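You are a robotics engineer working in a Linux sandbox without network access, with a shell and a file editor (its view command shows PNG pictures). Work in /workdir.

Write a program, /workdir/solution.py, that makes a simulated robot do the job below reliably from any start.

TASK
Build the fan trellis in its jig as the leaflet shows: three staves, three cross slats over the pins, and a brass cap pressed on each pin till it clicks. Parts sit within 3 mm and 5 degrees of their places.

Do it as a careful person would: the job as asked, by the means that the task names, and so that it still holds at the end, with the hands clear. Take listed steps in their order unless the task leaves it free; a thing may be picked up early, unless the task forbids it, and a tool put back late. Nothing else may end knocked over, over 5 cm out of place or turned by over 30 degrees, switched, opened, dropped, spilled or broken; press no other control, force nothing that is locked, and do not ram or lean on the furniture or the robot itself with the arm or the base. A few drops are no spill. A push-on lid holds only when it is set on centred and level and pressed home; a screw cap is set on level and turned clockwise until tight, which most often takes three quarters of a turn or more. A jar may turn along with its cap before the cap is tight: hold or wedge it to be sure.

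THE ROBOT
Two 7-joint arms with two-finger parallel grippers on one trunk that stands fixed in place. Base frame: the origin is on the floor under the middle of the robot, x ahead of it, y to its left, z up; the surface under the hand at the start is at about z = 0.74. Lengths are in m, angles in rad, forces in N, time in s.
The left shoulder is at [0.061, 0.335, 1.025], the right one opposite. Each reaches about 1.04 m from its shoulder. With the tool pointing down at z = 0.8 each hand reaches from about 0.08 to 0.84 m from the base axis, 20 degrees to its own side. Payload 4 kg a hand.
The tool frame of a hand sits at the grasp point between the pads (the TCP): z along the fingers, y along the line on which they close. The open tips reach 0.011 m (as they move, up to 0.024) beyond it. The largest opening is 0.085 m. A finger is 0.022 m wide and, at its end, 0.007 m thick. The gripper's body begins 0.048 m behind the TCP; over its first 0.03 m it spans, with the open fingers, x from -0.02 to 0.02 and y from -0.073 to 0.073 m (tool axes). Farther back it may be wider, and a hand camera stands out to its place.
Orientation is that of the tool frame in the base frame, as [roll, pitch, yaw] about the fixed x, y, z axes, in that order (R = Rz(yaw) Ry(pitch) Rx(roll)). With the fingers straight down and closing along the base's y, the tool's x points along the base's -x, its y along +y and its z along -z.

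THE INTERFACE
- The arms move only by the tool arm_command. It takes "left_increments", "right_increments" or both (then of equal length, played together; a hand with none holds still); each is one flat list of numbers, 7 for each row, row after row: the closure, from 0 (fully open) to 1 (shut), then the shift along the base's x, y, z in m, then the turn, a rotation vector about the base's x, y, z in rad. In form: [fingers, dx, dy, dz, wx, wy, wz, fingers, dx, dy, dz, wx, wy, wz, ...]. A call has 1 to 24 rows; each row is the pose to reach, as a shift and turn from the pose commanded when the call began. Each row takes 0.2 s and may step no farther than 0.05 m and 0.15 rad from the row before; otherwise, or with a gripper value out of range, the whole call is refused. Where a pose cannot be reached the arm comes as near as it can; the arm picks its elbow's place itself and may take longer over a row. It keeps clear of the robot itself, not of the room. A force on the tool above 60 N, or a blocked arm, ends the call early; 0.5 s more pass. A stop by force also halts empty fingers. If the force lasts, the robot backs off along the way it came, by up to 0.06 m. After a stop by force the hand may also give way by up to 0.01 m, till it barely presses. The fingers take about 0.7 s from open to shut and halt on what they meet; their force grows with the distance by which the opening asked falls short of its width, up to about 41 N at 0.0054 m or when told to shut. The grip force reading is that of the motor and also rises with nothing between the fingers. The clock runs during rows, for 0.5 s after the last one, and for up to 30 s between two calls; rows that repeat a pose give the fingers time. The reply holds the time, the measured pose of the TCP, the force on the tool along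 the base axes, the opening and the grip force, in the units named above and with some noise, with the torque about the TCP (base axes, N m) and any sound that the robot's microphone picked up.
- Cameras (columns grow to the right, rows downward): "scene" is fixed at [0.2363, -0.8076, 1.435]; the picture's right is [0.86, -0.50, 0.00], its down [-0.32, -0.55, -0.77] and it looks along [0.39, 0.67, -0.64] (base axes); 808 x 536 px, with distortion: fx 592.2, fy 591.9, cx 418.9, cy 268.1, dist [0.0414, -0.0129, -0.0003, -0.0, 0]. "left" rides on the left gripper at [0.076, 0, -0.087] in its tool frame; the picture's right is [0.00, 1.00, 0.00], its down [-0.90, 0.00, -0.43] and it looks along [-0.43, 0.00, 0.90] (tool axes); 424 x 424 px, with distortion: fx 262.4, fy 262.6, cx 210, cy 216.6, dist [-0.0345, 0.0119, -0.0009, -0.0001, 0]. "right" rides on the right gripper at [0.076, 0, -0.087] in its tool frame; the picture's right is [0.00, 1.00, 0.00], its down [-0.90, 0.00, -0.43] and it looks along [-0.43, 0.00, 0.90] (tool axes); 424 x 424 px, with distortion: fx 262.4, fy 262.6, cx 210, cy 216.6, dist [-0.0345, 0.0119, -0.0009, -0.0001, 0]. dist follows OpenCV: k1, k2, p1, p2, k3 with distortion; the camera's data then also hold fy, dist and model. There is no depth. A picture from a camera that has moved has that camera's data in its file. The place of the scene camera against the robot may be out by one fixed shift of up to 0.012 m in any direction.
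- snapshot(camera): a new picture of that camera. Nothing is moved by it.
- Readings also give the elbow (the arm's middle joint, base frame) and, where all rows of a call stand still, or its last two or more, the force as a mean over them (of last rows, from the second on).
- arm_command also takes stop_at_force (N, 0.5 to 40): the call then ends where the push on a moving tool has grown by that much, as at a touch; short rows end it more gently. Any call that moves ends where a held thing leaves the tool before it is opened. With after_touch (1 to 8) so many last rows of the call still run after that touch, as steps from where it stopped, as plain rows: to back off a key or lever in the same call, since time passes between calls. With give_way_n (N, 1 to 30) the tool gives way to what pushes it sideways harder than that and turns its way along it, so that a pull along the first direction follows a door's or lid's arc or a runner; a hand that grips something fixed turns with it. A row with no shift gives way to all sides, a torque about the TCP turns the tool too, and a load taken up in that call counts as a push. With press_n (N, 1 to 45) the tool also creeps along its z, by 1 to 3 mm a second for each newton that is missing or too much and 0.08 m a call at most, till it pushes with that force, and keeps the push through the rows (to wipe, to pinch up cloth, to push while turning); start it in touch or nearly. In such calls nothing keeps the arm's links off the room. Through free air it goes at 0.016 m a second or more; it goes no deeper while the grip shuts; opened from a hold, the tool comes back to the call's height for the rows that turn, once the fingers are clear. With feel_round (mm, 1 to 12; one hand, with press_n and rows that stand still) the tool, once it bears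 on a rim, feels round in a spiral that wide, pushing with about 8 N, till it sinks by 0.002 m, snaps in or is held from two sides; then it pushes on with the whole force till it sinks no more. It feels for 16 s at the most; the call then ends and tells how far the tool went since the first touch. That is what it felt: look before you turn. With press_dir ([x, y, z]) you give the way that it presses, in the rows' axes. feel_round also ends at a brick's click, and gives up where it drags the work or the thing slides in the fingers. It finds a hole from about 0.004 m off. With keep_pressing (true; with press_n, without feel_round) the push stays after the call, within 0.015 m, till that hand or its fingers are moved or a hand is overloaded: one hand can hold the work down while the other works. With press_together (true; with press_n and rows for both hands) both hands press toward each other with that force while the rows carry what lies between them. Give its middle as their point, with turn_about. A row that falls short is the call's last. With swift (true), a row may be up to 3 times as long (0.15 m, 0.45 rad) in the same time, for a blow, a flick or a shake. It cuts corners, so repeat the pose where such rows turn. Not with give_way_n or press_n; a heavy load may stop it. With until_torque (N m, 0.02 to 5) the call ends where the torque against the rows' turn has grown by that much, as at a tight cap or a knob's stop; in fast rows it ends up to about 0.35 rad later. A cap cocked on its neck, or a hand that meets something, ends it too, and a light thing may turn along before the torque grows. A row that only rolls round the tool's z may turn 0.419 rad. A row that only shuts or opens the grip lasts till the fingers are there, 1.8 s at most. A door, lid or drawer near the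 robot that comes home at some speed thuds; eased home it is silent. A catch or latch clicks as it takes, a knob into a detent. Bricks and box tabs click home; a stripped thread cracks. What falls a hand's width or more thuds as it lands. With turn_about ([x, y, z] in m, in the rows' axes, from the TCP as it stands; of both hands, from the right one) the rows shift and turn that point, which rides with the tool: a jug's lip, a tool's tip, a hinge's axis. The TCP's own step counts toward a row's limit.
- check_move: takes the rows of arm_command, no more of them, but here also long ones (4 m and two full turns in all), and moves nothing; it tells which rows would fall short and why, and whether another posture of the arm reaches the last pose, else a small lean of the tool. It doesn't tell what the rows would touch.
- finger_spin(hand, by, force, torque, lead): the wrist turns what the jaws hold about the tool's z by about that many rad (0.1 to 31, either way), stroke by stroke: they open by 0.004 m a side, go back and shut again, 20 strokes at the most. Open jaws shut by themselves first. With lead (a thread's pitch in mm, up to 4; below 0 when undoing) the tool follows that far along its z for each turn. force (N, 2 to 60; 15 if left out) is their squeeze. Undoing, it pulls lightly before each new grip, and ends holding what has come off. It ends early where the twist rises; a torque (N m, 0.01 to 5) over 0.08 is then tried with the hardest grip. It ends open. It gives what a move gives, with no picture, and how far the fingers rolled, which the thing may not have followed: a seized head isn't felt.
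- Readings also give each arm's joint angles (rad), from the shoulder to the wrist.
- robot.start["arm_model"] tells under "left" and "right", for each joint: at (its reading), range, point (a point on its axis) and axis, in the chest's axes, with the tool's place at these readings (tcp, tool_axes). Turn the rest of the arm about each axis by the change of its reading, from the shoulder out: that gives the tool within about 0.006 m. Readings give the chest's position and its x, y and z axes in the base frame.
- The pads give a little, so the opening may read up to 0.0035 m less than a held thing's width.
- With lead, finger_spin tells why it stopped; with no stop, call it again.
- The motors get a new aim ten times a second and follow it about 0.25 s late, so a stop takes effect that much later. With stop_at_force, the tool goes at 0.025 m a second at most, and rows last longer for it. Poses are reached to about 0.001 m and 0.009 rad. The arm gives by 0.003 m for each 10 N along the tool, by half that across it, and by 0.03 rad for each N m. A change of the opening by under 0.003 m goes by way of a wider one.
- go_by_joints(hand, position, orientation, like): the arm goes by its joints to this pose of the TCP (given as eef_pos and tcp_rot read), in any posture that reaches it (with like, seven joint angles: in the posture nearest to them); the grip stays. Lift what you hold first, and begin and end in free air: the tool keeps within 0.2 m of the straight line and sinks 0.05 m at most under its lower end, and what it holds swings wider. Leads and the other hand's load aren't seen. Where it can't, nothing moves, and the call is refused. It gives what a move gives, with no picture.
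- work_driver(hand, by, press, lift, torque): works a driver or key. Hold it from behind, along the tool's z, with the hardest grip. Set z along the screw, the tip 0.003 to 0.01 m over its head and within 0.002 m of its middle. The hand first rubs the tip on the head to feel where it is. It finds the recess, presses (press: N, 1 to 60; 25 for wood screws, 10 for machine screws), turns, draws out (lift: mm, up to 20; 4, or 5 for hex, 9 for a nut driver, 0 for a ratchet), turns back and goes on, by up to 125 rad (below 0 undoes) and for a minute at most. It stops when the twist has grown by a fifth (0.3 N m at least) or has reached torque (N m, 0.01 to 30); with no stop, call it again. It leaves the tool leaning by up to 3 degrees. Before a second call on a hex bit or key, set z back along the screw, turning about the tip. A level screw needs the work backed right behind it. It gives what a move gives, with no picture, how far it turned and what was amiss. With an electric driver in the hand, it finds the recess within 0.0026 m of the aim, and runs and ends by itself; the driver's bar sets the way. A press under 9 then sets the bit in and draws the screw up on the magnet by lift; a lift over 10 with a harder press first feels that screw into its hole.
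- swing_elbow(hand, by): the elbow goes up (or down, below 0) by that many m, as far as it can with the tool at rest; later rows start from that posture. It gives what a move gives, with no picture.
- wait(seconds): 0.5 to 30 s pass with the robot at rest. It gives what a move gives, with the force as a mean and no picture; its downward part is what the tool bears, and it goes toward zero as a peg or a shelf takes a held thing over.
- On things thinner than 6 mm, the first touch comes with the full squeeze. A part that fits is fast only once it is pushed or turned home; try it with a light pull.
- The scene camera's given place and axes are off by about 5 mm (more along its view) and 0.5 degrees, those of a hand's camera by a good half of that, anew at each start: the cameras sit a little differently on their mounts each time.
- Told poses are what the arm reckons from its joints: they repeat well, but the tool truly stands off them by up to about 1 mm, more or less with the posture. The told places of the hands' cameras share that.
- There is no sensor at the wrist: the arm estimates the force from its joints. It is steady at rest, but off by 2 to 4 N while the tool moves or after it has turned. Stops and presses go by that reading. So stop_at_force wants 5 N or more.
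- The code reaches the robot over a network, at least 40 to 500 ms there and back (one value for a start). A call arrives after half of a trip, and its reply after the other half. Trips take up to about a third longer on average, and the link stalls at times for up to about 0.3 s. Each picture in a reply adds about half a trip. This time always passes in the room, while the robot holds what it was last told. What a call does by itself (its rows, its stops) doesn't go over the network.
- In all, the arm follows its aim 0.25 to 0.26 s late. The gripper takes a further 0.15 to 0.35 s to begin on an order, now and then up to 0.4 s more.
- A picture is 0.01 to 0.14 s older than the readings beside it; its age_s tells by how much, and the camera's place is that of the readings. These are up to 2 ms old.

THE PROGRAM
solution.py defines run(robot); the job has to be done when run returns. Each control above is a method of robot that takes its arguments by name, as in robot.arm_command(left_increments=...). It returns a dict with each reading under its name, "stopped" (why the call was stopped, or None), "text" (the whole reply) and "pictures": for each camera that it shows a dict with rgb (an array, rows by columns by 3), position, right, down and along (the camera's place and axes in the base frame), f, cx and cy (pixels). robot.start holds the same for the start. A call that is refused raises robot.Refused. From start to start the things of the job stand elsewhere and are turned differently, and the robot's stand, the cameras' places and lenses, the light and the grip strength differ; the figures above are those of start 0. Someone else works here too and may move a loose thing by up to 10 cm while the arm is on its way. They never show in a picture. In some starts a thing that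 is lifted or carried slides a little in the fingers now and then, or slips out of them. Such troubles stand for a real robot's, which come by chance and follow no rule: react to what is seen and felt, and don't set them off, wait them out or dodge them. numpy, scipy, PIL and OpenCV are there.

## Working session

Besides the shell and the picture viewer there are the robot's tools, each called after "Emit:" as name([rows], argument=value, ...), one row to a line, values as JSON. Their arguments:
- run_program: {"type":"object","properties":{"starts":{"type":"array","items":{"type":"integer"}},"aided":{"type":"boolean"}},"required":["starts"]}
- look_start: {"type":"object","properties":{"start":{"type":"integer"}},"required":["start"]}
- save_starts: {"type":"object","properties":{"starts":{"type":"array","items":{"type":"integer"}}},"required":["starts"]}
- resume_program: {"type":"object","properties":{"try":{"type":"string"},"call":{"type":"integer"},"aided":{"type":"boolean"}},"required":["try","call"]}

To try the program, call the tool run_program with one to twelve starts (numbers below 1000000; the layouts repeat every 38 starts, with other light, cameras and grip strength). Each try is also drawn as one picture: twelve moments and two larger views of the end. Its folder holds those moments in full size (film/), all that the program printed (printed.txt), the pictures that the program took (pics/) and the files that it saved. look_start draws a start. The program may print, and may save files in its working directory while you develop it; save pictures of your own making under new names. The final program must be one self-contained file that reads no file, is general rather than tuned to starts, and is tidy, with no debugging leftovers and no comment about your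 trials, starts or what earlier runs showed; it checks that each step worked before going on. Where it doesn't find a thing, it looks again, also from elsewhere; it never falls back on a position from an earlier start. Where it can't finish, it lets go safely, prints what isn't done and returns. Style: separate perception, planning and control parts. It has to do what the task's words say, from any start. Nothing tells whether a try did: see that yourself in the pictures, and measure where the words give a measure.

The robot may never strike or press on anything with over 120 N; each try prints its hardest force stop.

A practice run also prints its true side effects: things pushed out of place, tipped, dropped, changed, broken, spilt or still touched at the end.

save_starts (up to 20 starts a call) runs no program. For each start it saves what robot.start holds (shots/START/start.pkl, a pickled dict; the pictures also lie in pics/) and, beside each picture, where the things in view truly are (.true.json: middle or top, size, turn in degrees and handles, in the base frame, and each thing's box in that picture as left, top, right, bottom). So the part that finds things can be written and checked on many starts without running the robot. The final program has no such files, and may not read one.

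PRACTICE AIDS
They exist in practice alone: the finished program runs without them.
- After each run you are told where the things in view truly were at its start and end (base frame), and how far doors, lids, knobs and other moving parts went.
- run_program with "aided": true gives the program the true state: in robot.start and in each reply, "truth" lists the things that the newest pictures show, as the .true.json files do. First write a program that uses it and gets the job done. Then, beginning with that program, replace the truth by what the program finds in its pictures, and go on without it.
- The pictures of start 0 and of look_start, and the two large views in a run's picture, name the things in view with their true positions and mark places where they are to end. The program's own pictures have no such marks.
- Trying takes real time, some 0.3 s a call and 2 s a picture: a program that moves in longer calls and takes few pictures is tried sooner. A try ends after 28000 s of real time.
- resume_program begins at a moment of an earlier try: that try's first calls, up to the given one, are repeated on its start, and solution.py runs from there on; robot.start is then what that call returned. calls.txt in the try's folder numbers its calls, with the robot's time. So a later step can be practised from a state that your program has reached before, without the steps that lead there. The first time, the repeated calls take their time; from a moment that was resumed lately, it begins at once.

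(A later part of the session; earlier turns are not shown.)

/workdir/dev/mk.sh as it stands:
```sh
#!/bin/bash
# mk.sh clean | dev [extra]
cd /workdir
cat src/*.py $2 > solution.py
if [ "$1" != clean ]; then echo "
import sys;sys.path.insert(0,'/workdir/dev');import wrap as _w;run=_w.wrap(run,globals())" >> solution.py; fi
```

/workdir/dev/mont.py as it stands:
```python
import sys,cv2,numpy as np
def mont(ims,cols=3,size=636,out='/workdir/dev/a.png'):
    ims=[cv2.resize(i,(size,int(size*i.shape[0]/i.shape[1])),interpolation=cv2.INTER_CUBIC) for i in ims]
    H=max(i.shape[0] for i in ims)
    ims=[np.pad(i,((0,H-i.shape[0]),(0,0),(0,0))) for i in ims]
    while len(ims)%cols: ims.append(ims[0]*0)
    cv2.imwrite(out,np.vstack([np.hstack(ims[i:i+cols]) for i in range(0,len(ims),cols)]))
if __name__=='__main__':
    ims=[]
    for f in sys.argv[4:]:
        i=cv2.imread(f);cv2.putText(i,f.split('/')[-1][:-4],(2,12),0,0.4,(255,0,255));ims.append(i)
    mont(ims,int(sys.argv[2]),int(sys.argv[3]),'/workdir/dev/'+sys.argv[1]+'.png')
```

```bash
cd /workdir; cat src/60_arm.py src/70_job.py
```

```text
# ==================================================================================================
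# CONTROL
# ==================================================================================================

class Setback(Exception):
    """A step did not work out; the job looks round again and takes it up anew."""


class Arm:
    """One arm with its gripper and camera.

    `aim` is the pose that it was last told to take; `sag` is how far it stands below its readings.
    """

    ROWS_PER_CALL = 22

    def __init__(self, robot, hand):
        self.robot, self.hand = robot, hand
        chest = frame_of(robot.start["chest axes"], robot.start["chest position"])
        self.chain = Chain(robot.start["arm_model"][hand], chest)
        self.camera = Camera(hand)
        self.opening, self.sag, self.parked = FULL_GAP, 0.0, False
        self.load = self.grasp = self.lie = None
        self._read(robot.start)
        self.aim = self.pose

    def _read(self, reply):
        axes = Rotation.from_euler("xyz", reply[f"{self.hand}_tcp_rot"]).as_matrix()
        self.pose = shift(z=-self.sag) @ frame(axes, reply[f"{self.hand}_eef_pos"])
        self.joints = np.array(reply[f"{self.hand}_joint angles"])
        self.force = np.array(reply[f"{self.hand}_force"])
        self.gap = reply[f"{self.hand}_finger_gap"]
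        self.heard = str(reply.get("heard") or "")

    @property
    def lag(self):
        """How far the tool is held off its aim; the arm is springy, so this tells of a push."""
        return self.pose[:3, 3] - self.aim[:3, 3]

    def _command(self, control, goal, **arguments):
        try:
            reply = control(**arguments)
        except self.robot.Refused as refusal:
            raise Setback(f"a move of the {self.hand} arm was refused: {refusal}") from refusal
        self._read(reply)
        self.aim = self.pose if reply["stopped"] else goal
        if reply["stopped"]:
            raise Setback(f"the {self.hand} arm was stopped: {reply['stopped']}")
        if self.load and not self.holds():
            raise Setback(f"the {self.load.shape.name} is no longer in the fingers")

    def holds(self):
        return self.gap > self.grasp.width / 2

    def follow(self, poses, **options):
        closure = float(np.clip(1 - self.opening / FULL_GAP, 0, 1))
        for first in range(0, len(poses), self.ROWS_PER_CALL):
            batch = poses[first:first + self.ROWS_PER_CALL]
            rows = [[closure, *(pose[:3, 3] - self.aim[:3, 3]), *rotvec(pose[:3, :3] @ self.aim[:3, :3].T)]
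                    for pose in batch]
            options[f"{self.hand}_increments"] = np.ravel(rows).tolist()
            self._command(self.robot.arm_command, batch[-1], **options)

    def slide(self, goal, step, **options):
        """Goes straight to a pose nearby, by `step` a row, and comes to rest."""
        self.follow(glide(self.aim, goal, step) + [goal], **options)

    def rise(self, height):
        self.slide(shift(z=height) @ self.aim, 10 * MM)

    def set_fingers(self, opening):
        self.opening = opening
        self.follow([self.aim])

    def swing_to(self, goal):
        """Goes by the joints to a pose in free air, which also brings the elbow up."""
        joints = self.chain.posture(goal)
        if joints is None:
            raise Setback(f"the {self.hand} arm has no posture for a pose")
        self._command(self.robot.go_by_joints, goal, hand=self.hand, like=joints.tolist(),
                      position=(goal[:3, 3] + self.sag * UP).tolist(),
                      orientation=Rotation.from_matrix(goal[:3, :3]).as_euler("xyz").tolist())

    def travel(self, goal, room):
        """Goes to a pose over all that lies about."""
        points = hand_points(round(max(self.opening, self.gap), 2))
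        if self.load:
            points = np.vstack([points, carry(self.load.local, self.load.shape.corners)])

        def go(pose):
            route = plan_route(self.chain, self.joints, self.aim, pose, points, room)
            if route:
                self.follow(route + [pose])
            return bool(route)

        self.parked = False
        if not go(goal):
            if not go(at_hub(self.chain, self.aim)):
                self.rise(0.06)
                self.slide(at_hub(self.chain, self.aim), 0.03)
            self.swing_to(at_hub(self.chain, goal))
            if not go(goal):
                raise Setback(f"the {self.hand} arm finds no way to its goal")
        miss = offset(goal, self.pose)
        if norm(miss[:3]) > 4 * MM or norm(miss[3:]) > 2 * DEG:
            self.aim = self.pose
            raise Setback(f"the {self.hand} arm fell short of its goal")

    def look(self):
        view = View(self.robot.snapshot(camera=self.hand)["pictures"][self.hand], self.camera, self.gap, self.sag)
        self.aim = view.told
        return view


class Job:
    """The steps of the leaflet. Each is checked, and is taken up anew after a setback."""

    TRIES = 7
    HOVER = 37 * MM

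    def __init__(self, robot):
        self.arms = [Arm(robot, hand) for hand in ("left", "right")]
        self.bench = Bench()
        self.surveys, self.calibrated, self.fresh = 0, [], False
        self.troubles, self.focus = [], None

    def run(self):
        """Builds as much as it can, in the leaflet's order; gives the slots that stay empty."""
        tries = {slot: 0 for step in LEAFLET for slot in step}
        while True:
            step = next((step for step in LEAFLET if any(slot not in self.bench.built for slot in step)), [])
            slot = next((slot for slot in step if slot not in self.bench.built and tries[slot] < self.TRIES), None)
            if slot is None:
                break
            try:
                if self.fresh:
                    self.fill(slot)
                else:
                    self.clear_hands()
                    self.survey()
            except Setback as setback:
                print(f"{slot}: {setback}")
                tries[slot] += 1
                self.troubles += [] if self.focus is None else [self.focus]
                self.fresh, self.focus = False, None
        return [slot for slot in tries if slot not in self.bench.built]

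    def shunned(self, places):
        """A cost for places near which something went wrong before."""
        return sum((norm(places[..., :2] - place[:2]) < 0.02 for place in self.troubles), np.zeros(places.shape[:-1]))

    # ---- moving about and looking ----

    def parking(self, arm):
        return frame(pointing_down(0), (0.4, PARKING_Y * arm.chain.side, TABLE_Z + 0.18))

    def park(self, arm):
        if not arm.parked:
            arm.travel(self.parking(arm), Room(self.bench))
            if abs(arm.joints[Chain.SWIVEL]) > 0.4:
                arm.swing_to(self.parking(arm))
            arm.parked = True

    def travel(self, arm, goal, opening=None):
        """Takes an arm to a pose, with the other one out of the way."""
        for other in self.arms:
            if other is not arm:
                self.park(other)
        arm.opening = arm.opening if opening is None else opening
        arm.travel(goal, Room(self.bench))

    def overview(self, arm, places):
        views = []
        for pose in plan_overviews(arm.chain, places, Room(self.bench)):
            self.travel(arm, pose, None if arm.load else FULL_GAP)
            views.append(arm.look())
        return views

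    def look_at(self, arm, target, distance, count, slant=0.35):
        views, room = [], Room(self.bench)
        for _ in range(count):
            pose = plan_view(arm.chain, arm.aim, target, distance, 0.35 if views else slant, views, room)
            if pose is None:
                raise Setback("there is no way to look at it closely")
            self.travel(arm, pose, FULL_GAP)
            views.append(arm.look())
        return views

    def survey(self):
        """Finds everything on the table anew, from other viewpoints each time."""
        dx, dy = 0.03 * np.sin(2.4 * self.surveys), 0.05 * np.sin(1.7 * self.surveys)
        self.surveys += 1
        places = [(0.46, 0.42), (0.63, 0.42), (0.8, 0.42), (0.8, 0.13), (0.63, 0.13), (0.46, 0.13)]
        views = {}
        for arm in self.arms:
            views[arm] = self.overview(arm, [(x + dx, (y + dy) * arm.chain.side) for x, y in places])
            if arm not in self.calibrated:
                calibrate(views[arm])
        every = [view for arm in self.arms for view in views[arm]]
        top = TopView(every)
        if not self.bench.find_fixtures(top, every):
            raise Setback("the board or the jig is not to be seen")
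        for arm in reversed(self.arms):
            if arm not in self.calibrated:
                self.calibrate(arm, views[arm])
        self.bench.find_parts(top, every)
        trace("survey", *self.bench.bodies())
        self.fresh = True

    def calibrate(self, arm, earlier):
        """Finds the camera's seat and the arm's sag on the jig, and corrects earlier views."""
        jig = self.bench.jig
        views = self.look_at(arm, jig.place, 0.24, 3)
        if not all(self.bench.track([view]) for view in views):
            raise Setback("the jig is not where it was")
        calibrate(views, jig)
        underside = carry(jig.pose, box(steps(165, 5), steps(110, 5), (-12,)))
        sag = np.clip((underside[:, 2] - resting_z(underside, [self.bench.board])).min(), -5 * MM, 5 * MM)
        trace("calibrated", arm.hand, sag / MM, offset(CAMERA_MOUNT, arm.camera.local) / slack(1, 1))
        arm.sag, arm.aim, jig.local = sag, shift(z=-sag) @ arm.aim, shift(z=-sag) @ jig.local
        for view in earlier:
            view.told = view.local = shift(z=-sag) @ view.told
        self.calibrated.append(arm)

    def inspect(self, part):
        """Looks at a loose part from several sides; gives the views."""
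        def effort(arm):
            return norm(part.place - arm.chain.shoulder) + 0.12 * arm.parked

        self.focus, arm = part.place, min(self.arms, key=effort)
        if part.shape is CAP:
            views = self.look_at(arm, part.place, 0.17, 3, slant=0)
        else:
            views = self.look_at(arm, part.place, 0.22 if part.shape in STAVES else 0.19, 2)
        on_jig = JIG.solids[0].distance(carry(inverse(self.bench.jig.pose), part.place) * (1, 1, 0)) < 1 * MM
        if on_jig and not self.bench.track(views, part):
            raise Setback("the jig is not where it was")
        if not self.bench.identify(views, part):
            raise Setback(f"the {part.shape.name} is not where it was")
        return views

    # ---- one part ----

    def fill(self, slot):
        """Brings a part into a slot, by way of a free spot where it has to be gripped anew."""
        part = self.choose(slot)
        for _ in range(7):
            views = self.inspect(part)
            if part.shape is not slot.shape:
                raise Setback(f"seen closely, this is a {part.shape.name}")
            if self.bench.sits_in(part, slot):
                if slot.shape is CAP:
                    self.press_with_tips(part, slot)
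                break
            seats = seatings(self.bench.seat(slot), slot.shape)
            lie = Lie(part)
            direct = lie.upright and plan_transfer(self.arms, lie, lambda grasp: (seats, 0), Room(self.bench, part))
            transfer = direct or plan_regrasp(self.arms, self.bench, part, slot, self.shunned)
            if not transfer:
                raise Setback("no hand gets at the part")
            self.pick(transfer, part, views)
            if direct:
                part, clicked = self.place(transfer.arm, slot)
                if clicked:
                    break
            else:
                part = self.set_down(transfer.arm, transfer.end)
        else:
            raise Setback("the part does not come to sit right")
        self.bench.build_in(part, slot)
        trace("BUILT", str(slot))
        self.focus = None

    def choose(self, slot):
        alike = STAVES if slot.shape in STAVES else (slot.shape,)
        parts = [part for part in self.bench.loose if part.shape in alike]
        if not parts:
            raise Setback("no such part is to be seen")
        seat = self.bench.seat(slot)[:3, 3]
        needed = sum(other.shape in alike and other not in self.bench.built for step in LEAFLET for other in step)
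        costs = [norm(part.place - seat) + self.shunned(part.place) + 1.5 * (part.shape is not slot.shape or rank >= needed)
                 for rank, part in enumerate(parts)]
        return parts[np.argmin(costs)]

    def pick(self, transfer, part, views):
        arm, grasp = transfer.arm, transfer.grasp
        self.travel(arm, shift(z=self.HOVER) @ transfer.start @ grasp.tool, grasp.opening + 0.02)
        views = [view for view in views if view.camera is arm.camera] + [arm.look()]
        if not self.bench.confirm(views, part):
            raise Setback(f"the {part.shape.name} has been moved")
        lie = Lie(part)
        goal = max(lie.frames, key=lambda start: start[:3, 0] @ transfer.start[:3, 0]) @ grasp.tool
        arm.set_fingers(grasp.opening)
        above = shift(z=20 * MM) @ goal
        arm.follow(glide(arm.aim, above, 10 * MM) + glide(above, goal, 5 * MM) + [goal])
        trace("down", arm.lag / MM)
        if arm.lag[2] > 2.5 * MM:
            raise Setback("the fingers came down on something")
        arm.set_fingers(0)
        trace("grip", arm.gap / MM, arm.lag / MM)
        if not -4 * MM < arm.gap - grasp.width < 2.5 * MM:
            arm.set_fingers(grasp.opening)
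            raise Setback(f"the fingers did not close on the {part.shape.name}")
        self.bench.loose.remove(part)
        self.focus = None
        arm.load, arm.grasp, arm.lie = Body(part.shape, inverse(grasp.tool) @ lie.local, hand=arm.hand), grasp, lie

    def let_go(self, arm):
        """Opens the fingers and lifts them clear; gives the part, which now counts as loose."""
        part, arm.load = Body(arm.load.shape, arm.pose @ arm.load.local), None
        self.bench.loose.append(part)
        arm.set_fingers(arm.grasp.opening)
        arm.rise(self.HOVER)
        return part

    def set_down(self, arm, end):
        self.focus, goal = end[:3, 3], end @ arm.grasp.tool
        self.travel(arm, shift(z=20 * MM) @ goal)
        arm.slide(goal, 4 * MM)
        trace("set down", arm.lag / MM)
        if arm.lag[2] > 6 * MM:
            raise Setback("something lies on the spot")
        return self.let_go(arm)

    def place(self, arm, slot):
        """Puts the held part into its slot; gives the part, and whether it clicked home."""
        for _ in range(4):
            goal = self.take_aim(arm, slot)
            if goal is None:
                self.find_jig(arm)
            elif self.lower(arm, goal, 5 * MM if slot.shape is CAP else -1 * MM):
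                clicked = slot.shape is CAP and self.press(arm)
                return self.let_go(arm), clicked
        raise Setback("the part does not go in")

    def take_aim(self, arm, slot):
        """Hovers over a slot; gives the tool pose that seats the load, or None if the jig is gone."""
        seat = self.bench.seat(slot)
        _, end = cheapest(arm.chain, seatings(seat, slot.shape), 0, arm.grasp, Room(self.bench))
        if end is None:
            raise Setback("the slot cannot be reached with this grip")
        spin, views = inverse(seat) @ end, []

        def goal():
            return self.bench.seat(slot) @ spin @ inverse(arm.load.local)

        height = self.HOVER - carry(slot.local, slot.shape.corners)[:, 2].min()
        across = goal()[:3, 1] * np.sign(goal()[:3, 1] @ (arm.chain.shoulder - seat[:3, 3]))
        for away in (0.035 * across + (height + 0.02) * UP, height * UP):
            self.travel(arm, shift(*away) @ goal())
            views.append(arm.look())
            if not self.bench.track(views, arm.load):
                return None
            if not self.bench.track_load(views[-1:], arm.load):
                raise Setback("the part does not sit right in the fingers")
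        return goal()

    def find_jig(self, arm):
        x, y, _ = self.bench.jig.place
        views = self.overview(arm, [(x + dx, y + dy) for dx, dy in ((-0.05, 0.1), (0.1, 0.1), (0.1, -0.1), (-0.05, -0.1))])
        if not views or not self.bench.find_fixtures(TopView(views), views, arm.load):
            raise Setback("the jig is not where it was")

    def lower(self, arm, goal, short):
        """Lowers the load to `short` of its goal, feeling round if it catches; tells whether it got there."""
        target = shift(*self.bench.jig.pose[:3, 2] * short) @ goal
        above = shift(*self.bench.jig.pose[:3, 2] * (arm.aim[2, 3] - goal[2, 3] - 2 * MM)) @ goal
        arm.follow(glide(arm.aim, above, 3 * MM) + [above] + glide(above, target, 2.5 * MM) + [target])
        trace("lowered", arm.lag / MM)
        for radius in (1 * MM, 2 * MM):
            if arm.lag[2] > 3.2 * MM:
                angles = np.arange(13) * np.pi / 6
                arm.follow([shift(radius * np.cos(a), radius * np.sin(a)) @ target for a in angles] + [target] * 2)
                trace("WIGGLED", arm.lag / MM)
        return arm.lag[2] <= 3.2 * MM

    def press(self, arm, most=40):
        """Presses down in short steps until a step after the click; tells whether it clicked."""
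        up, start, rest = self.bench.jig.pose[:3, 2], arm.pose[:3, 3], arm.force
        clicked = False
        for _ in range(14):
            drift = arm.pose[:3, 3] - start
            step = -3 * MM * up - 0.6 * (drift - up * (drift @ up))
            arm.slide(shift(*step) @ arm.aim, 2 * MM)
            trace("press", (arm.pose[:3, 3] - start) / MM, arm.lag / MM, arm.force - rest, arm.heard)
            if clicked:
                break
            clicked = "snap" in arm.heard or "click" in arm.heard
            if (arm.force - rest) @ up > most:
                break
        arm.slide(frame(arm.aim[:3, :3], start + up * min(0, (arm.pose[:3, 3] - start) @ up + 1 * MM)), 4 * MM)
        return clicked

    def press_with_tips(self, cap, slot):
        """Presses home, with the shut fingers, a cap that stands on its pin."""
        tips = Grasp(0, shift(z=7.5 * MM + tip_reach(0)) @ frame(pointing_down(0)), 0, 0)
        seats, room = seatings(self.bench.seat(slot), CAP), Room(self.bench, cap)
        (_, end), arm = min(((cheapest(arm.chain, seats, 0, tips, room), arm) for arm in self.arms), key=lambda o: o[0][0])
        if end is None:
            raise Setback("no hand gets at the cap to press it")
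        self.travel(arm, shift(z=25 * MM) @ end @ tips.tool)
        arm.set_fingers(0)
        arm.slide(shift(z=5 * MM) @ end @ tips.tool, 4 * MM)
        if not self.press(arm, 48):
            print(f"{slot}: pressed hard, but no click was heard")
        arm.rise(self.HOVER)

    def clear_hands(self):
        """Sets down what a hand still holds, and lifts the hands clear of all things."""
        for arm in self.arms:
            if arm.load and arm.holds():
                spots, free = free_spots(self.bench, arm.load.shape)
                places = spots[free][:, :3, 3]
                costs = 3 * norm(places - arm.pose[:3, 3]) + 3 * self.shunned(places)
                ends = settings_down(arm.lie, np.eye(4), spots[free], costs)
                _, end = cheapest(arm.chain, *ends(arm.grasp), arm.grasp, Room(self.bench))
                if end is None:
                    raise Setback("there is no free spot for the held part")
                self.set_down(arm, end)
            arm.load = self.focus = None
            if arm.aim[2, 3] < TABLE_Z + 0.11:
                arm.rise(TABLE_Z + 0.12 - arm.aim[2, 3])

    def begin(self):
        for arm in self.arms:
            arm.swing_to(self.parking(arm))
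            arm.parked = True

    def finish(self):
        self.clear_hands()
        for arm in self.arms:
            self.park(arm)


def run(robot):
    job = Job(robot)
    job.begin()
    undone = job.run()
    job.finish()
    print("Not done: " + ", ".join(map(str, undone)) if undone else "The trellis is built.")
```

```bash
cd /workdir; cat dev/v.py; cat dev/t10.py; dev/mk.sh dev; tail -3 solution.py
```

```text
import os;os.environ['OPENBLAS_NUM_THREADS']='1'
import sys,glob,pickle,time;sys.path.insert(0,'/workdir/dev')
from mont import mont
for _f in sorted(glob.glob('/workdir/src/*.py')): exec(compile(open(_f).read(),_f,'exec'))
np.set_printoptions(precision=2,suppress=True,linewidth=200,legacy="1.25")
def load(r): return pickle.load(open(f'/workdir/runs/{r}/out.pkl','rb'))
def mk(p,cam):
    v=View(p,cam,p['gap']);v.rgb=p['rgb'];v.p=p;return v
def draw(v,bodies,others=(),k=3,mask=True,crop=None):
    im=cv2.resize(np.ascontiguousarray(v.rgb[...,::-1]),None,fx=k,fy=k,interpolation=cv2.INTER_CUBIC)
    if mask:
        cs,_=cv2.findContours(cv2.resize((~v.open_area()).astype(np.uint8),None,fx=k,fy=k),cv2.RETR_LIST,cv2.CHAIN_APPROX_NONE);cv2.drawContours(im,cs,-1,(255,128,0),1)
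    if bodies:
        o=Outline(v,list(bodies),others)
        for u in (v.project(o.points())+.5)*k-.5: cv2.circle(im,tuple(int(round(x)) for x in u),1,(255,0,255),-1)
    if crop is not None:
        u=(v.project(np.array(crop[0]))+.5)*k;im=cv2.getRectSubPix(im,(crop[1]*k,)*2,tuple(float(x) for x in np.clip(u,0,423*k)))
    return im
def tune(P,score,steps=(1.0,0.5,0.3),keys=None):
    for st in steps:
        for k in keys or list(P):
            x0=P[k];f=lambda x:score({**P,k:x})
            xs=[x0-st,x0,x0+st];ys=[f(x) for x in xs]
            for _ in range(4):
                if ys[0]>ys[1] and ys[0]>ys[2]: xs=[xs[0]-st]+xs[:2];ys=[f(xs[0])]+ys[:2]
                elif ys[2]>ys[1]: xs=xs[1:]+[xs[2]+st];ys=ys[1:]+[f(xs[2])]
            d=ys[0]-2*ys[1]+ys[2]
            P[k]=round(float(xs[1]+(np.clip(0.5*(ys[0]-ys[2])/d,-1,1)*st if d<0 else 0)),2)
        print(st,score(P),P,flush=True)
from wrap import calls
def rundir(s): return sorted(glob.glob(f'/workdir/runs/*_start{s}'))[-1] if isinstance(s,int) else '/workdir/runs/'+s
def allviews(s,cams=None):
    C=calls(rundir(s)+'/calls.pkl');cams=cams or {h:Camera(h) for h in ('left','right')};V=[]
    for n,(name,kw,r) in enumerate(C):
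        if name=='snapshot':
            h=kw['camera'];p=r['pictures'][h];p['gap']=last[h+'_finger_gap'];v=mk(p,cams[h]);v.n=n;v.truth=r.get('truth');V.append(v)
        elif isinstance(r,dict): last=r
    return V,C[0][2].get('truth')
def cmp(b,T):
    k=b.shape.name.split()[0];c=[t for t in T if k in t['name']]
    if not c: return f' {k}?'
    t=min(c,key=lambda t:norm(b.place[:2]-t['centre'][:2]));e=norm(b.place[:2]-t['centre'][:2])*1e3
    a=(heading_of(b.pose)/DEG-t['yaw']+180)%360-180
    if k in('short','medium','long','board'):a=a%180-90
    if k=='cap':return f' c{e:.0f}' if e<8 else f' c!{b.place}'
    return f' {k[:2]}{e:.0f}'+(f'/{a:.0f}!' if abs(a)>2 else '')
S6=[40, 42, 45, 46, 55, 58, 59, 60, 64, 68, 72, 74]
def setup(s):
    _,cams,b,j=[d for d in pickle.load(open('/workdir/dev/cal6.pkl','rb')) if d[0]==s][0]
    A,T=allviews(f'006_start{s}')
    for v in A:v.camera.local=cams[v.camera.hand]
    L=[v for v in A if v.camera.hand=='left'];R=[v for v in A if v.camera.hand=='right']
    return L,R,T,Body(BOARD,b),Body(JIG,j)
def trace(*a):pass
# planner on true layouts
exec(open('/workdir/dev/v.py').read())
from ov import truth
from types import SimpleNamespace as NS
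last=[0]
def trace(*a):last[0]=a[1]
for s in eval(sys.argv[1]):
    d=pickle.load(open(f'shots/{s}/start.pkl','rb'));T=truth(s);rg=np.random.default_rng(s);t0=time.time()
    job=Job(NS(start=d));B=job.bench
    for t in T:
        n=t['name'];c=np.array(t['centre']);Y=turn(z=t['yaw']*DEG)
        if 'board' in n:B.board=Body(BOARD,shift(*c[:2],BOARD_Z))
        elif 'jig' in n:B.jig=Body(JIG,shift(*c[:2],JIG_Z)@Y)
        elif 'pinned' in n:B.loose.append(Body(PINNED,shift(*c-(0,0,.009))@Y))
        elif 'notched' in n:B.loose.append(Body(NOTCHED,shift(*c-(0,0,.002))@Y))
        elif 'slat' in n:B.loose.append(Body([x for x in SLATS if x.name[:4]==n[:4]][0],shift(*c)))
        elif 'cap' in n:B.loose.append(Body(CAP,shift(*c+(0,0,.0005))@turn(z=rg.uniform(0,6.3))@turn(y=t['tilt']*DEG)))
    o=str(s)
    for slot in sum(LEAFLET,[]):
        try:part=job.choose(slot)
        except Setback:o+=' none';continue
        o+=' '
        for i in range(5):
            seats=seatings(B.seat(slot),slot.shape);lie=Lie(part)
            direct=lie.upright and plan_transfer(job.arms,lie,lambda g:(seats,0),Room(B,part))
            tr=direct or plan_regrasp(job.arms,B,part,slot,job.shunned)
            if not tr:o+='FAIL';break
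            o+=f"{tr.arm.hand[0].upper()}{np.arccos(-tr.grasp.tool[2,2])/DEG:.0f}"+(f'({last[0]:.0f})' if last[0]>3 else '')
            if direct:break
            o+='>';P=tr.end@lie.local
            if part.shape is CAP:
                a=np.pi/2*round(np.arccos(np.clip(P[2,2],-1,1))/(np.pi/2));P=shift(*P[:2,3],resting_z(P[None,:3,3],B.bodies(part))[0]+.0075)@turn(z=np.arctan2(P[1,2],P[0,2]))@turn(y=a)
            part.local=P
        part.local=B.seat(slot);B.build_in(part,slot)
    print(o,f'{time.time()-t0:.0f}s',flush=True)
    print("Not done: " + ", ".join(map(str, undone)) if undone else "The trellis is built.")

import sys;sys.path.insert(0,'/workdir/dev');import wrap as _w;run=_w.wrap(run,globals())
```

Emit:
run_program(starts=[0,1,2,3], aided=true)

```text
start 0: the program ran to its end; ended at 696 s after 338 calls; force stops 0; side effects: none; picture: runs/007_start0/film.png
truly, at the start (base frame, m): white trellis jig middle [0.587, -0.062, 0.759], turned 81.0 degrees; pinned stave middle [0.66, 0.165, 0.764], turned 0.0 degrees; pinned stave middle [0.66, 0.285, 0.764], turned 0.0 degrees; notched stave middle [0.66, 0.225, 0.757], turned 0.0 degrees; short cross slat middle [0.703, -0.29, 0.761], turned -90.0 degrees; medium cross slat middle [0.703, -0.345, 0.761], turned -90.0 degrees; long cross slat middle [0.703, -0.4, 0.761], turned -90.0 degrees; brass dome cap middle [0.769, -0.189, 0.756], turned 23.0 degrees; brass dome cap middle [0.768, -0.434, 0.756], turned -15.0 degrees; brass dome cap middle [0.524, -0.499, 0.747], turned -39.0 degrees; brass dome cap middle [0.434, -0.349, 0.747], turned 129.0 degrees; brass dome cap middle [0.448, -0.454, 0.747], turned 103.0 degrees; brass dome cap middle [0.481, -0.33, 0.747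], turned -36.0 degrees; trellis kit board middle [0.66, -0.06, 0.748], turned -90.0 degrees
truly, at the end (base frame, m): white trellis jig middle [0.587, -0.062, 0.759], turned 81.0 degrees; pinned stave middle [0.532, -0.055, 0.776], turned 95.0 degrees; pinned stave middle [0.643, -0.073, 0.776], turned 67.0 degrees; notched stave middle [0.587, -0.06, 0.769], turned 81.0 degrees; short cross slat middle [0.582, -0.103, 0.777], turned -99.0 degrees; medium cross slat middle [0.594, -0.026, 0.777], turned -99.0 degrees; long cross slat middle [0.395, -0.219, 0.744], turned 2.0 degrees; brass dome cap middle [0.769, -0.189, 0.756], turned 23.0 degrees; brass dome cap middle [0.768, -0.434, 0.756], turned -15.0 degrees; brass dome cap middle [0.524, -0.499, 0.747], turned -39.0 degrees; brass dome cap middle [0.434, -0.349, 0.747], turned 129.0 degrees; brass dome cap middle [0.448, -0.454, 0.747], turned 103.0 degrees
[76] left pinned stave: the left arm was stopped: stopped in row 10 (left hand): the held thing left the tool; the commanded pose is now the measured one
[198] long slat: a move of the right arm was refused: it found no way there; nothing moved
[199] long slat: the right arm was stopped: stopped in row 16 (right hand): the held thing left the tool; the commanded pose is now the measured one
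[228] long slat: no such part is to be seen
[254] long slat: no such part is to be seen
[282] long slat: no such part is to be seen
[309] long slat: no such part is to be seen
[336] long slat: no such part is to be seen
[338] Not done: long slat, left cap of the short slat, left cap of the medium slat, left cap of the long slat, right cap of the short slat, right cap of the medium slat, right cap of the long slat

start 1: the program ran to its end; ended at 961 s after 479 calls; force stops 0; side effects: none; picture: runs/007_start1/film.png
truly, at the start (base frame, m): white trellis jig middle [0.632, 0.058, 0.759], turned -84.0 degrees; pinned stave middle [0.648, 0.455, 0.764], turned -1.0 degrees; pinned stave middle [0.66, 0.385, 0.764], turned 0.0 degrees; notched stave middle [0.66, 0.325, 0.757], turned 0.0 degrees; short cross slat middle [0.703, -0.19, 0.761], turned -90.0 degrees; medium cross slat middle [0.703, -0.245, 0.761], turned -90.0 degrees; long cross slat middle [0.703, -0.3, 0.761], turned -90.0 degrees; brass dome cap middle [0.571, -0.393, 0.747], turned -98.0 degrees; brass dome cap middle [0.345, -0.105, 0.747], turned 43.0 degrees; brass dome cap middle [0.451, -0.151, 0.747], turned -146.0 degrees; brass dome cap middle [0.551, -0.346, 0.756], turned -63.0 degrees; brass dome cap middle [0.749, -0.367, 0.756], turned 110.0 degrees; brass dome cap middle [0.698, -0.151, 0.756], turned 151.0 degrees; trellis kit board middle [0.66, 0.04, 0.748], turned -90.0 degrees
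truly, at the end (base frame, m): white trellis jig middle [0.633, 0.058, 0.759], turned -84.0 degrees; pinned stave middle [0.577, 0.055, 0.776], turned -98.0 degrees; pinned stave middle [0.689, 0.067, 0.776], turned -70.0 degrees; notched stave middle [0.634, 0.057, 0.769], turned -84.0 degrees; short cross slat middle [0.629, 0.1, 0.777], turned -84.0 degrees; medium cross slat middle [0.637, 0.023, 0.777], turned -84.0 degrees; long cross slat middle [0.646, -0.055, 0.777], turned -84.0 degrees; brass dome cap middle [0.562, -0.064, 0.789], turned 151.0 degrees; brass dome cap middle [0.583, 0.095, 0.789], turned 99.0 degrees; brass dome cap middle [0.572, 0.016, 0.789], turned -46.0 degrees; brass dome cap middle [0.675, 0.104, 0.789], turned 157.0 degrees
[203] left cap of the medium slat: the cap has been moved
[300] right cap of the short slat: the left arm was stopped: stopped in row 16 (left hand): the held thing left the tool; the commanded pose is now the measured one
[406] right cap of the long slat: the right arm was stopped: stopped in row 19 (right hand): the held thing left the tool; the commanded pose is now the measured one
[479] The trellis is built.

start 2: the program ran to its end; ended at 519 s after 275 calls; force stops 0; side effects: none; picture: runs/007_start2/film.png
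truly, at the start (base frame, m): white trellis jig middle [0.579, 0.111, 0.759], turned 6.0 degrees; pinned stave middle [0.66, 0.265, 0.764], turned 0.0 degrees; pinned stave middle [0.615, 0.469, 0.763], turned -43.0 degrees; notched stave middle [0.66, 0.325, 0.757], turned 0.0 degrees; short cross slat middle [0.703, -0.19, 0.761], turned -90.0 degrees; medium cross slat middle [0.703, -0.245, 0.761], turned -90.0 degrees; long cross slat middle [0.703, -0.3, 0.761], turned -90.0 degrees; brass dome cap middle [0.424, -0.188, 0.747], turned 167.0 degrees; brass dome cap middle [0.522, -0.292, 0.756], turned 180.0 degrees; brass dome cap middle [0.809, -0.391, 0.747], turned -41.0 degrees; brass dome cap middle [0.417, -0.268, 0.747], turned 143.0 degrees; brass dome cap middle [0.555, -0.205, 0.756], turned -100.0 degrees; brass dome cap middle [0.445, -0.136, 0.747], turned -151.0 degrees; trellis kit board middle [0.66, 0.04, 0.748], turned -90.0 degrees
truly, at the end (base frame, m): white trellis jig middle [0.579, 0.111, 0.759], turned 6.0 degrees; pinned stave middle [0.66, 0.265, 0.764], turned 0.0 degrees; pinned stave middle [0.615, 0.469, 0.763], turned -43.0 degrees; notched stave middle [0.333, 0.36, 0.748], turned -91.0 degrees; short cross slat middle [0.703, -0.19, 0.761], turned -90.0 degrees; medium cross slat middle [0.703, -0.245, 0.761], turned -90.0 degrees; long cross slat middle [0.703, -0.3, 0.761], turned -90.0 degrees; brass dome cap middle [0.424, -0.188, 0.747], turned 167.0 degrees; brass dome cap middle [0.522, -0.292, 0.756], turned 180.0 degrees; brass dome cap middle [0.809, -0.391, 0.747], turned -41.0 degrees; brass dome cap middle [0.417, -0.268, 0.747], turned 143.0 degrees; brass dome cap middle [0.555, -0.205, 0.756], turned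 -100.0 degrees; brass dome cap middle [0.445, -0.136, 0.747], turned -151.0 degrees
[79] notched stave: the notched stave is not where it was
[112] notched stave: seen closely, this is a pinned stave
[143] notched stave: seen closely, this is a pinned stave
[176] notched stave: seen closely, this is a pinned stave
[209] notched stave: seen closely, this is a pinned stave
[240] notched stave: seen closely, this is a pinned stave
[273] notched stave: seen closely, this is a pinned stave
[275] Not done: notched stave, left pinned stave, right pinned stave, short slat, medium slat, long slat, left cap of the short slat, left cap of the medium slat, left cap of the long slat, right cap of the short slat, right cap of the medium slat, right cap of the long slat

start 3: the program ran to its end; ended at 1417 s after 718 calls; force stops 0; side effects: none; picture: runs/007_start3/film.png
truly, at the start (base frame, m): white trellis jig middle [0.485, 0.046, 0.758], turned 145.0 degrees; pinned stave middle [0.66, 0.265, 0.764], turned 0.0 degrees; pinned stave middle [0.569, 0.365, 0.764], turned 3.0 degrees; notched stave middle [0.66, 0.325, 0.757], turned 0.0 degrees; short cross slat middle [0.703, -0.19, 0.761], turned -90.0 degrees; medium cross slat middle [0.703, -0.245, 0.761], turned -90.0 degrees; long cross slat middle [0.703, -0.3, 0.761], turned -90.0 degrees; brass dome cap middle [0.516, -0.342, 0.756], turned 116.0 degrees; brass dome cap middle [0.788, -0.127, 0.756], turned 26.0 degrees; brass dome cap middle [0.508, -0.419, 0.747], turned 173.0 degrees; brass dome cap middle [0.73, -0.418, 0.747], turned 179.0 degrees; brass dome cap middle [0.615, -0.344, 0.756], turned 38.0 degrees; brass dome cap middle [0.631, -0.379, 0.756], turned -174.0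 degrees; trellis kit board middle [0.66, 0.04, 0.748], turned -90.0 degrees
truly, at the end (base frame, m): white trellis jig middle [0.486, 0.047, 0.758], turned 145.0 degrees; pinned stave middle [0.454, 0.0, 0.774], turned 159.0 degrees; pinned stave middle [0.519, 0.092, 0.777], turned 131.0 degrees; notched stave middle [0.484, 0.049, 0.769], turned 145.0 degrees; short cross slat middle [0.517, 0.023, 0.778], turned -35.0 degrees; medium cross slat middle [0.454, 0.068, 0.775], turned -35.0 degrees; long cross slat middle [0.391, 0.113, 0.773], turned -35.0 degrees; brass dome cap middle [0.416, 0.014, 0.785], turned -42.0 degrees; brass dome cap middle [0.491, -0.015, 0.788], turned 33.0 degrees; brass dome cap middle [0.492, 0.123, 0.79], turned 47.0 degrees; brass dome cap middle [0.44, 0.183, 0.786], turned 167.0 degrees; brass dome cap middle [0.544, 0.062, 0.791], turned -144.0 degrees
[202] left cap of the short slat: the part does not sit right in the fingers
[280] left cap of the short slat: the fingers did not close on the cap
[331] left cap of the short slat: the part does not sit right in the fingers
[378] left cap of the short slat: the part does not sit right in the fingers
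[426] left cap of the short slat: the part does not sit right in the fingers
[473] left cap of the short slat: the part does not sit right in the fingers
[521] left cap of the short slat: the part does not sit right in the fingers
[718] Not done: left cap of the short slat
```

```bash
cd /workdir; cut -c1-260 runs/007_start0/log.txt | head -90
```

```text
[1 6s] JOINTS
[2 16s] JOINTS
[33 77s] JOINTS
[35 80s] track 0.94 0.94 0.94 <jig e[1.1 -0.6 -0.2] t0/0>
[35 80s] track 0.90 0.90 0.90 <jig e[0.7 -0.2 -0.5] t0/0>
[35 80s] track 0.84 0.84 0.84 <jig e[1.3 -0.0 -0.5] t0/0>
[35 80s] calibrated right -0.71 [3.4 1.4 7.1 0.1 -0.1 -0.1]
[37 88s] JOINTS
[43 101s] track 0.91 0.91 0.91 <jig e[-0.1 0.3 0.0] t0/0>
[43 101s] track 0.93 0.93 0.93 <jig e[0.3 -0.4 0.8] t0/0>
[43 101s] track 0.88 0.88 0.88 <jig e[-0.1 -1.1 1.4] t0/0>
[43 101s] calibrated left 0.42 [-1.6 1.4 -0.1 -0.2 0.3 0.1]
[43 101s] survey <board e[0.5 -0.6 0.9] t0/0> <jig e[-0.6 -0.6 -0.2] t0/0> <short e[0.3 -1.1 0.6] t0/0> <medium e[0.1 -0.4 0.7] t0/0> <long e[0.4 -0.8 0.5] t0/0> <pinned e[-0.1 -0.7 1.2] t1/0> <pinned e[-0.5 0.1 2.3] t4/0> <notched e[-0.6 -0.3 2.0] t1/0> <cap 
[47 112s] accept notched stave 0.88 0.89 766 <notched e[-0.5 -0.3 0.9] t1/0>
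[47 112s] plan 0.46 left 0 0 0.028
[49 117s] accept notched stave 0.78 0.54 627 <notched e[-0.5 -0.2 0.7] t1/0>
[51 122s] down [-0.0 -0.3 -1.2]
[52 123s] grip 13.9 [-0.0 -0.4 -0.9]
[55 134s] track 0.90 0.90 0.90 <jig e[-0.6 -0.6 -0.1] t0/0>
[55 134s] load 0.72 413 [-0.2 0.0 -0.1 -0.1 0.1 0.1] <notched e[-1.1 -0.9 -0.7] t0/0>
[57 136s] track 0.90 0.89 0.89 <jig e[-0.5 -0.5 -0.1] t0/0>
[57 136s] load 0.71 413 [0.4 0.0 0.4 -0.1 -0.3 0.0] <notched e[-1.0 -0.5 0.5] t0/0>
[58 141s] lowered [0.3 -0.3 0.1]
[64 162s] JOINTS
[66 166s] track 0.91 0.92 0.92 <jig e[-0.4 -0.4 -0.1] t0/0>
[66 166s] accept notched stave 0.82 0.85 744 <notched e[0.3 -1.0 0.6] t4/0>
[66 166s] sits [-0.6 -0.7 -0.4] [-3.8 0.0 -0.0]
[66 166s] BUILT notched stave
[70 173s] accept pinned stave 0.90 0.91 636 <pinned e[-0.2 0.0 0.5] t1/0>
[70 173s] plan 0.42 left 0 0 0.028
[72 176s] accept pinned stave 0.89 0.87 608 <pinned e[-0.6 0.0 1.4] t1/0>
[74 181s] down [-0.1 -0.7 -1.1]
[75 182s] grip 13.9 [0.0 -0.8 -0.8]
[76 185s] SAY left pinned stave: the left arm was stopped: stopped in row 10 (left hand): the held thing left the tool; the commanded pose is now the measured one
[102 229s] survey <board e[0.6 -0.7 0.9] t0/0> <jig e[0.7 0.1 -0.3] t0/0> <notched e[1.5 -0.5 0.4] t4/0> <short e[-0.2 -0.6 0.7] t0/0> <medium e[0.6 -0.7 0.5] t0/0> <long e[0.3 -0.7 1.1] t0/0> <pinned e[-0.0 -0.2 1.6] t1/0> <pinned e[-0.4 -1.1 2.2] t1/0> <cap 
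[104 240s] JOINTS
[108 247s] accept pinned stave 0.89 0.89 764 <pinned e[-0.2 -0.8 -0.5] t1/0>
[108 247s] plan 0.92 left 0 0 0.028
[110 252s] accept pinned stave 0.88 0.85 612 <pinned e[-1.0 -0.8 0.4] t1/0>
[112 256s] down [0.2 0.2 -0.3]
[113 257s] grip 13.9 [0.0 -0.1 -0.4]
[115 262s] track 0.87 0.87 0.86 <jig e[-0.9 -0.8 0.6] t1/0>
[115 262s] load 0.76 460 [0.8 0.1 -2.3 -0.2 0.7 0.0] <pinned e[-0.4 -0.3 2.2] t1/1>
[117 264s] track 0.85 0.84 0.82 <jig e[-0.7 -0.7 0.2] t0/0>
[117 264s] load 0.74 461 [-0.7 -0.0 -1.2 0.0 0.7 -0.1] <pinned e[-0.6 -0.6 0.9] t0/0>
[118 269s] lowered [0.7 -0.4 0.3]
[124 279s] track 0.84 0.87 0.91 <jig e[-0.3 -0.5 -0.0] t0/0>
[124 279s] accept pinned stave 0.81 0.80 681 <pinned e[-0.3 -0.5 1.2] t2/0>
[124 279s] sits [-0.9 -0.1 0.7] [-1.6 0.2 0.2]
[124 279s] BUILT left pinned stave
[128 287s] accept pinned stave 0.88 0.86 739 <pinned e[-0.4 0.1 1.3] t1/0>
[128 287s] plan 1.17 left 0 0 0.028
[130 292s] accept pinned stave 0.81 0.67 613 <pinned e[-0.6 0.1 1.5] t1/0>
[132 296s] down [-0.0 -0.7 -0.3]
[133 297s] grip 13.9 [0.1 -0.7 0.2]
[135 302s] track 0.83 0.83 0.85 <jig e[-0.7 -0.7 0.3] t0/0>
[135 302s] load 0.59 392 [-0.9 0.2 -1.9 -0.0 1.5 -0.1] <pinned e[-1.4 -1.3 0.1] t1/0>
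[137 304s] track 0.83 0.83 0.80 <jig e[-0.7 -0.7 0.3] t0/0>
[137 304s] load 0.64 458 [-0.6 0.0 -0.8 -0.0 0.3 -0.1] <pinned e[-0.7 -1.5 -1.1] t0/2>
[138 309s] lowered [0.4 0.0 1.1]
[144 321s] track 0.70 0.66 0.71 <jig e[-0.4 -0.4 0.2] t0/0>
[144 321s] accept pinned stave 0.82 0.80 697 <pinned e[-1.1 -0.4 1.2] t1/0>
[144 321s] sits [0.7 0.0 0.8] [-1.2 0.1 0.2]
[144 321s] BUILT right pinned stave
[146 331s] JOINTS
[151 341s] accept short slat 0.95 0.94 336 <short e[-0.1 -0.7 0.7] t0/0>
[151 341s] plan 0.98 right 0.90 9.00 0.032
[153 345s] accept short slat 0.95 0.93 366 <short e[-0.2 -0.7 0.7] t0/0>
[155 350s] down [0.3 -0.7 0.2]
[156 351s] grip 18 [0.4 -0.7 0.5]
[158 354s] track 0.70 0.70 0.81 <jig e[1.2 -0.2 0.6] t0/0>
[158 354s] load 0.67 396 [0.4 0.0 -1.2 -0.0 -1.1 0.4] <short e[0.7 -0.7 0.1] t1/1>
[160 357s] track 0.71 0.71 0.66 <jig e[1.0 -0.1 0.5] t0/0>
[160 357s] load 0.71 396 [0.0 -0.0 0.3 -0.0 -0.1 0.0] <short e[0.3 -0.9 0.4] t0/1>
[161 361s] lowered [-0.3 -0.3 0.6]
[167 370s] track 0.77 0.80 0.87 <jig e[1.2 -0.1 0.7] t0/0>
[167 370s] accept short slat 0.80 0.83 351 <short e[0.7 -0.6 0.9] t1/0>
[167 370s] sits [1.1 0.1 -0.3] [0.1 -0.7 -0.1]
[167 370s] BUILT short slat
[171 379s] accept medium slat 0.96 0.95 413 <medium e[-0.3 -0.6 0.6] t0/0>
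[171 379s] plan 1.20 right 1.17 0 0.032
[173 382s] accept medium slat 0.96 0.96 393 <medium e[-0.4 -0.6 0.6] t0/0>
[175 387s] down [-0.2 -0.5 -0.2]
[176 388s] grip 18 [-0.1 -0.7 0.8]
[178 392s] track 0.69 0.69 0.73 <jig e[0.4 -0.0 0.3] t0/0>
[178 392s] load 0.51 315 [0.3 0.1 -1.5 -0.0 2.6 -0.1] <medium e[0.9 -0.5 3.2] t3/5>
[180 394s] track 0.71 0.73 0.79 <jig e[0.3 -0.2 0.3] t0/0>
[180 394s] load 0.59 337 [-1.3 0.0 -1.0 -0.0 -0.4 -0.0] <medium e[-1.3 -0.5 2.2] t1/2>
[181 398s] lowered [-0.1 0.1 1.4]
[187 408s] track 0.76 0.79 0.82 <jig e[0.5 -0.6 0.5] t0/0>
```

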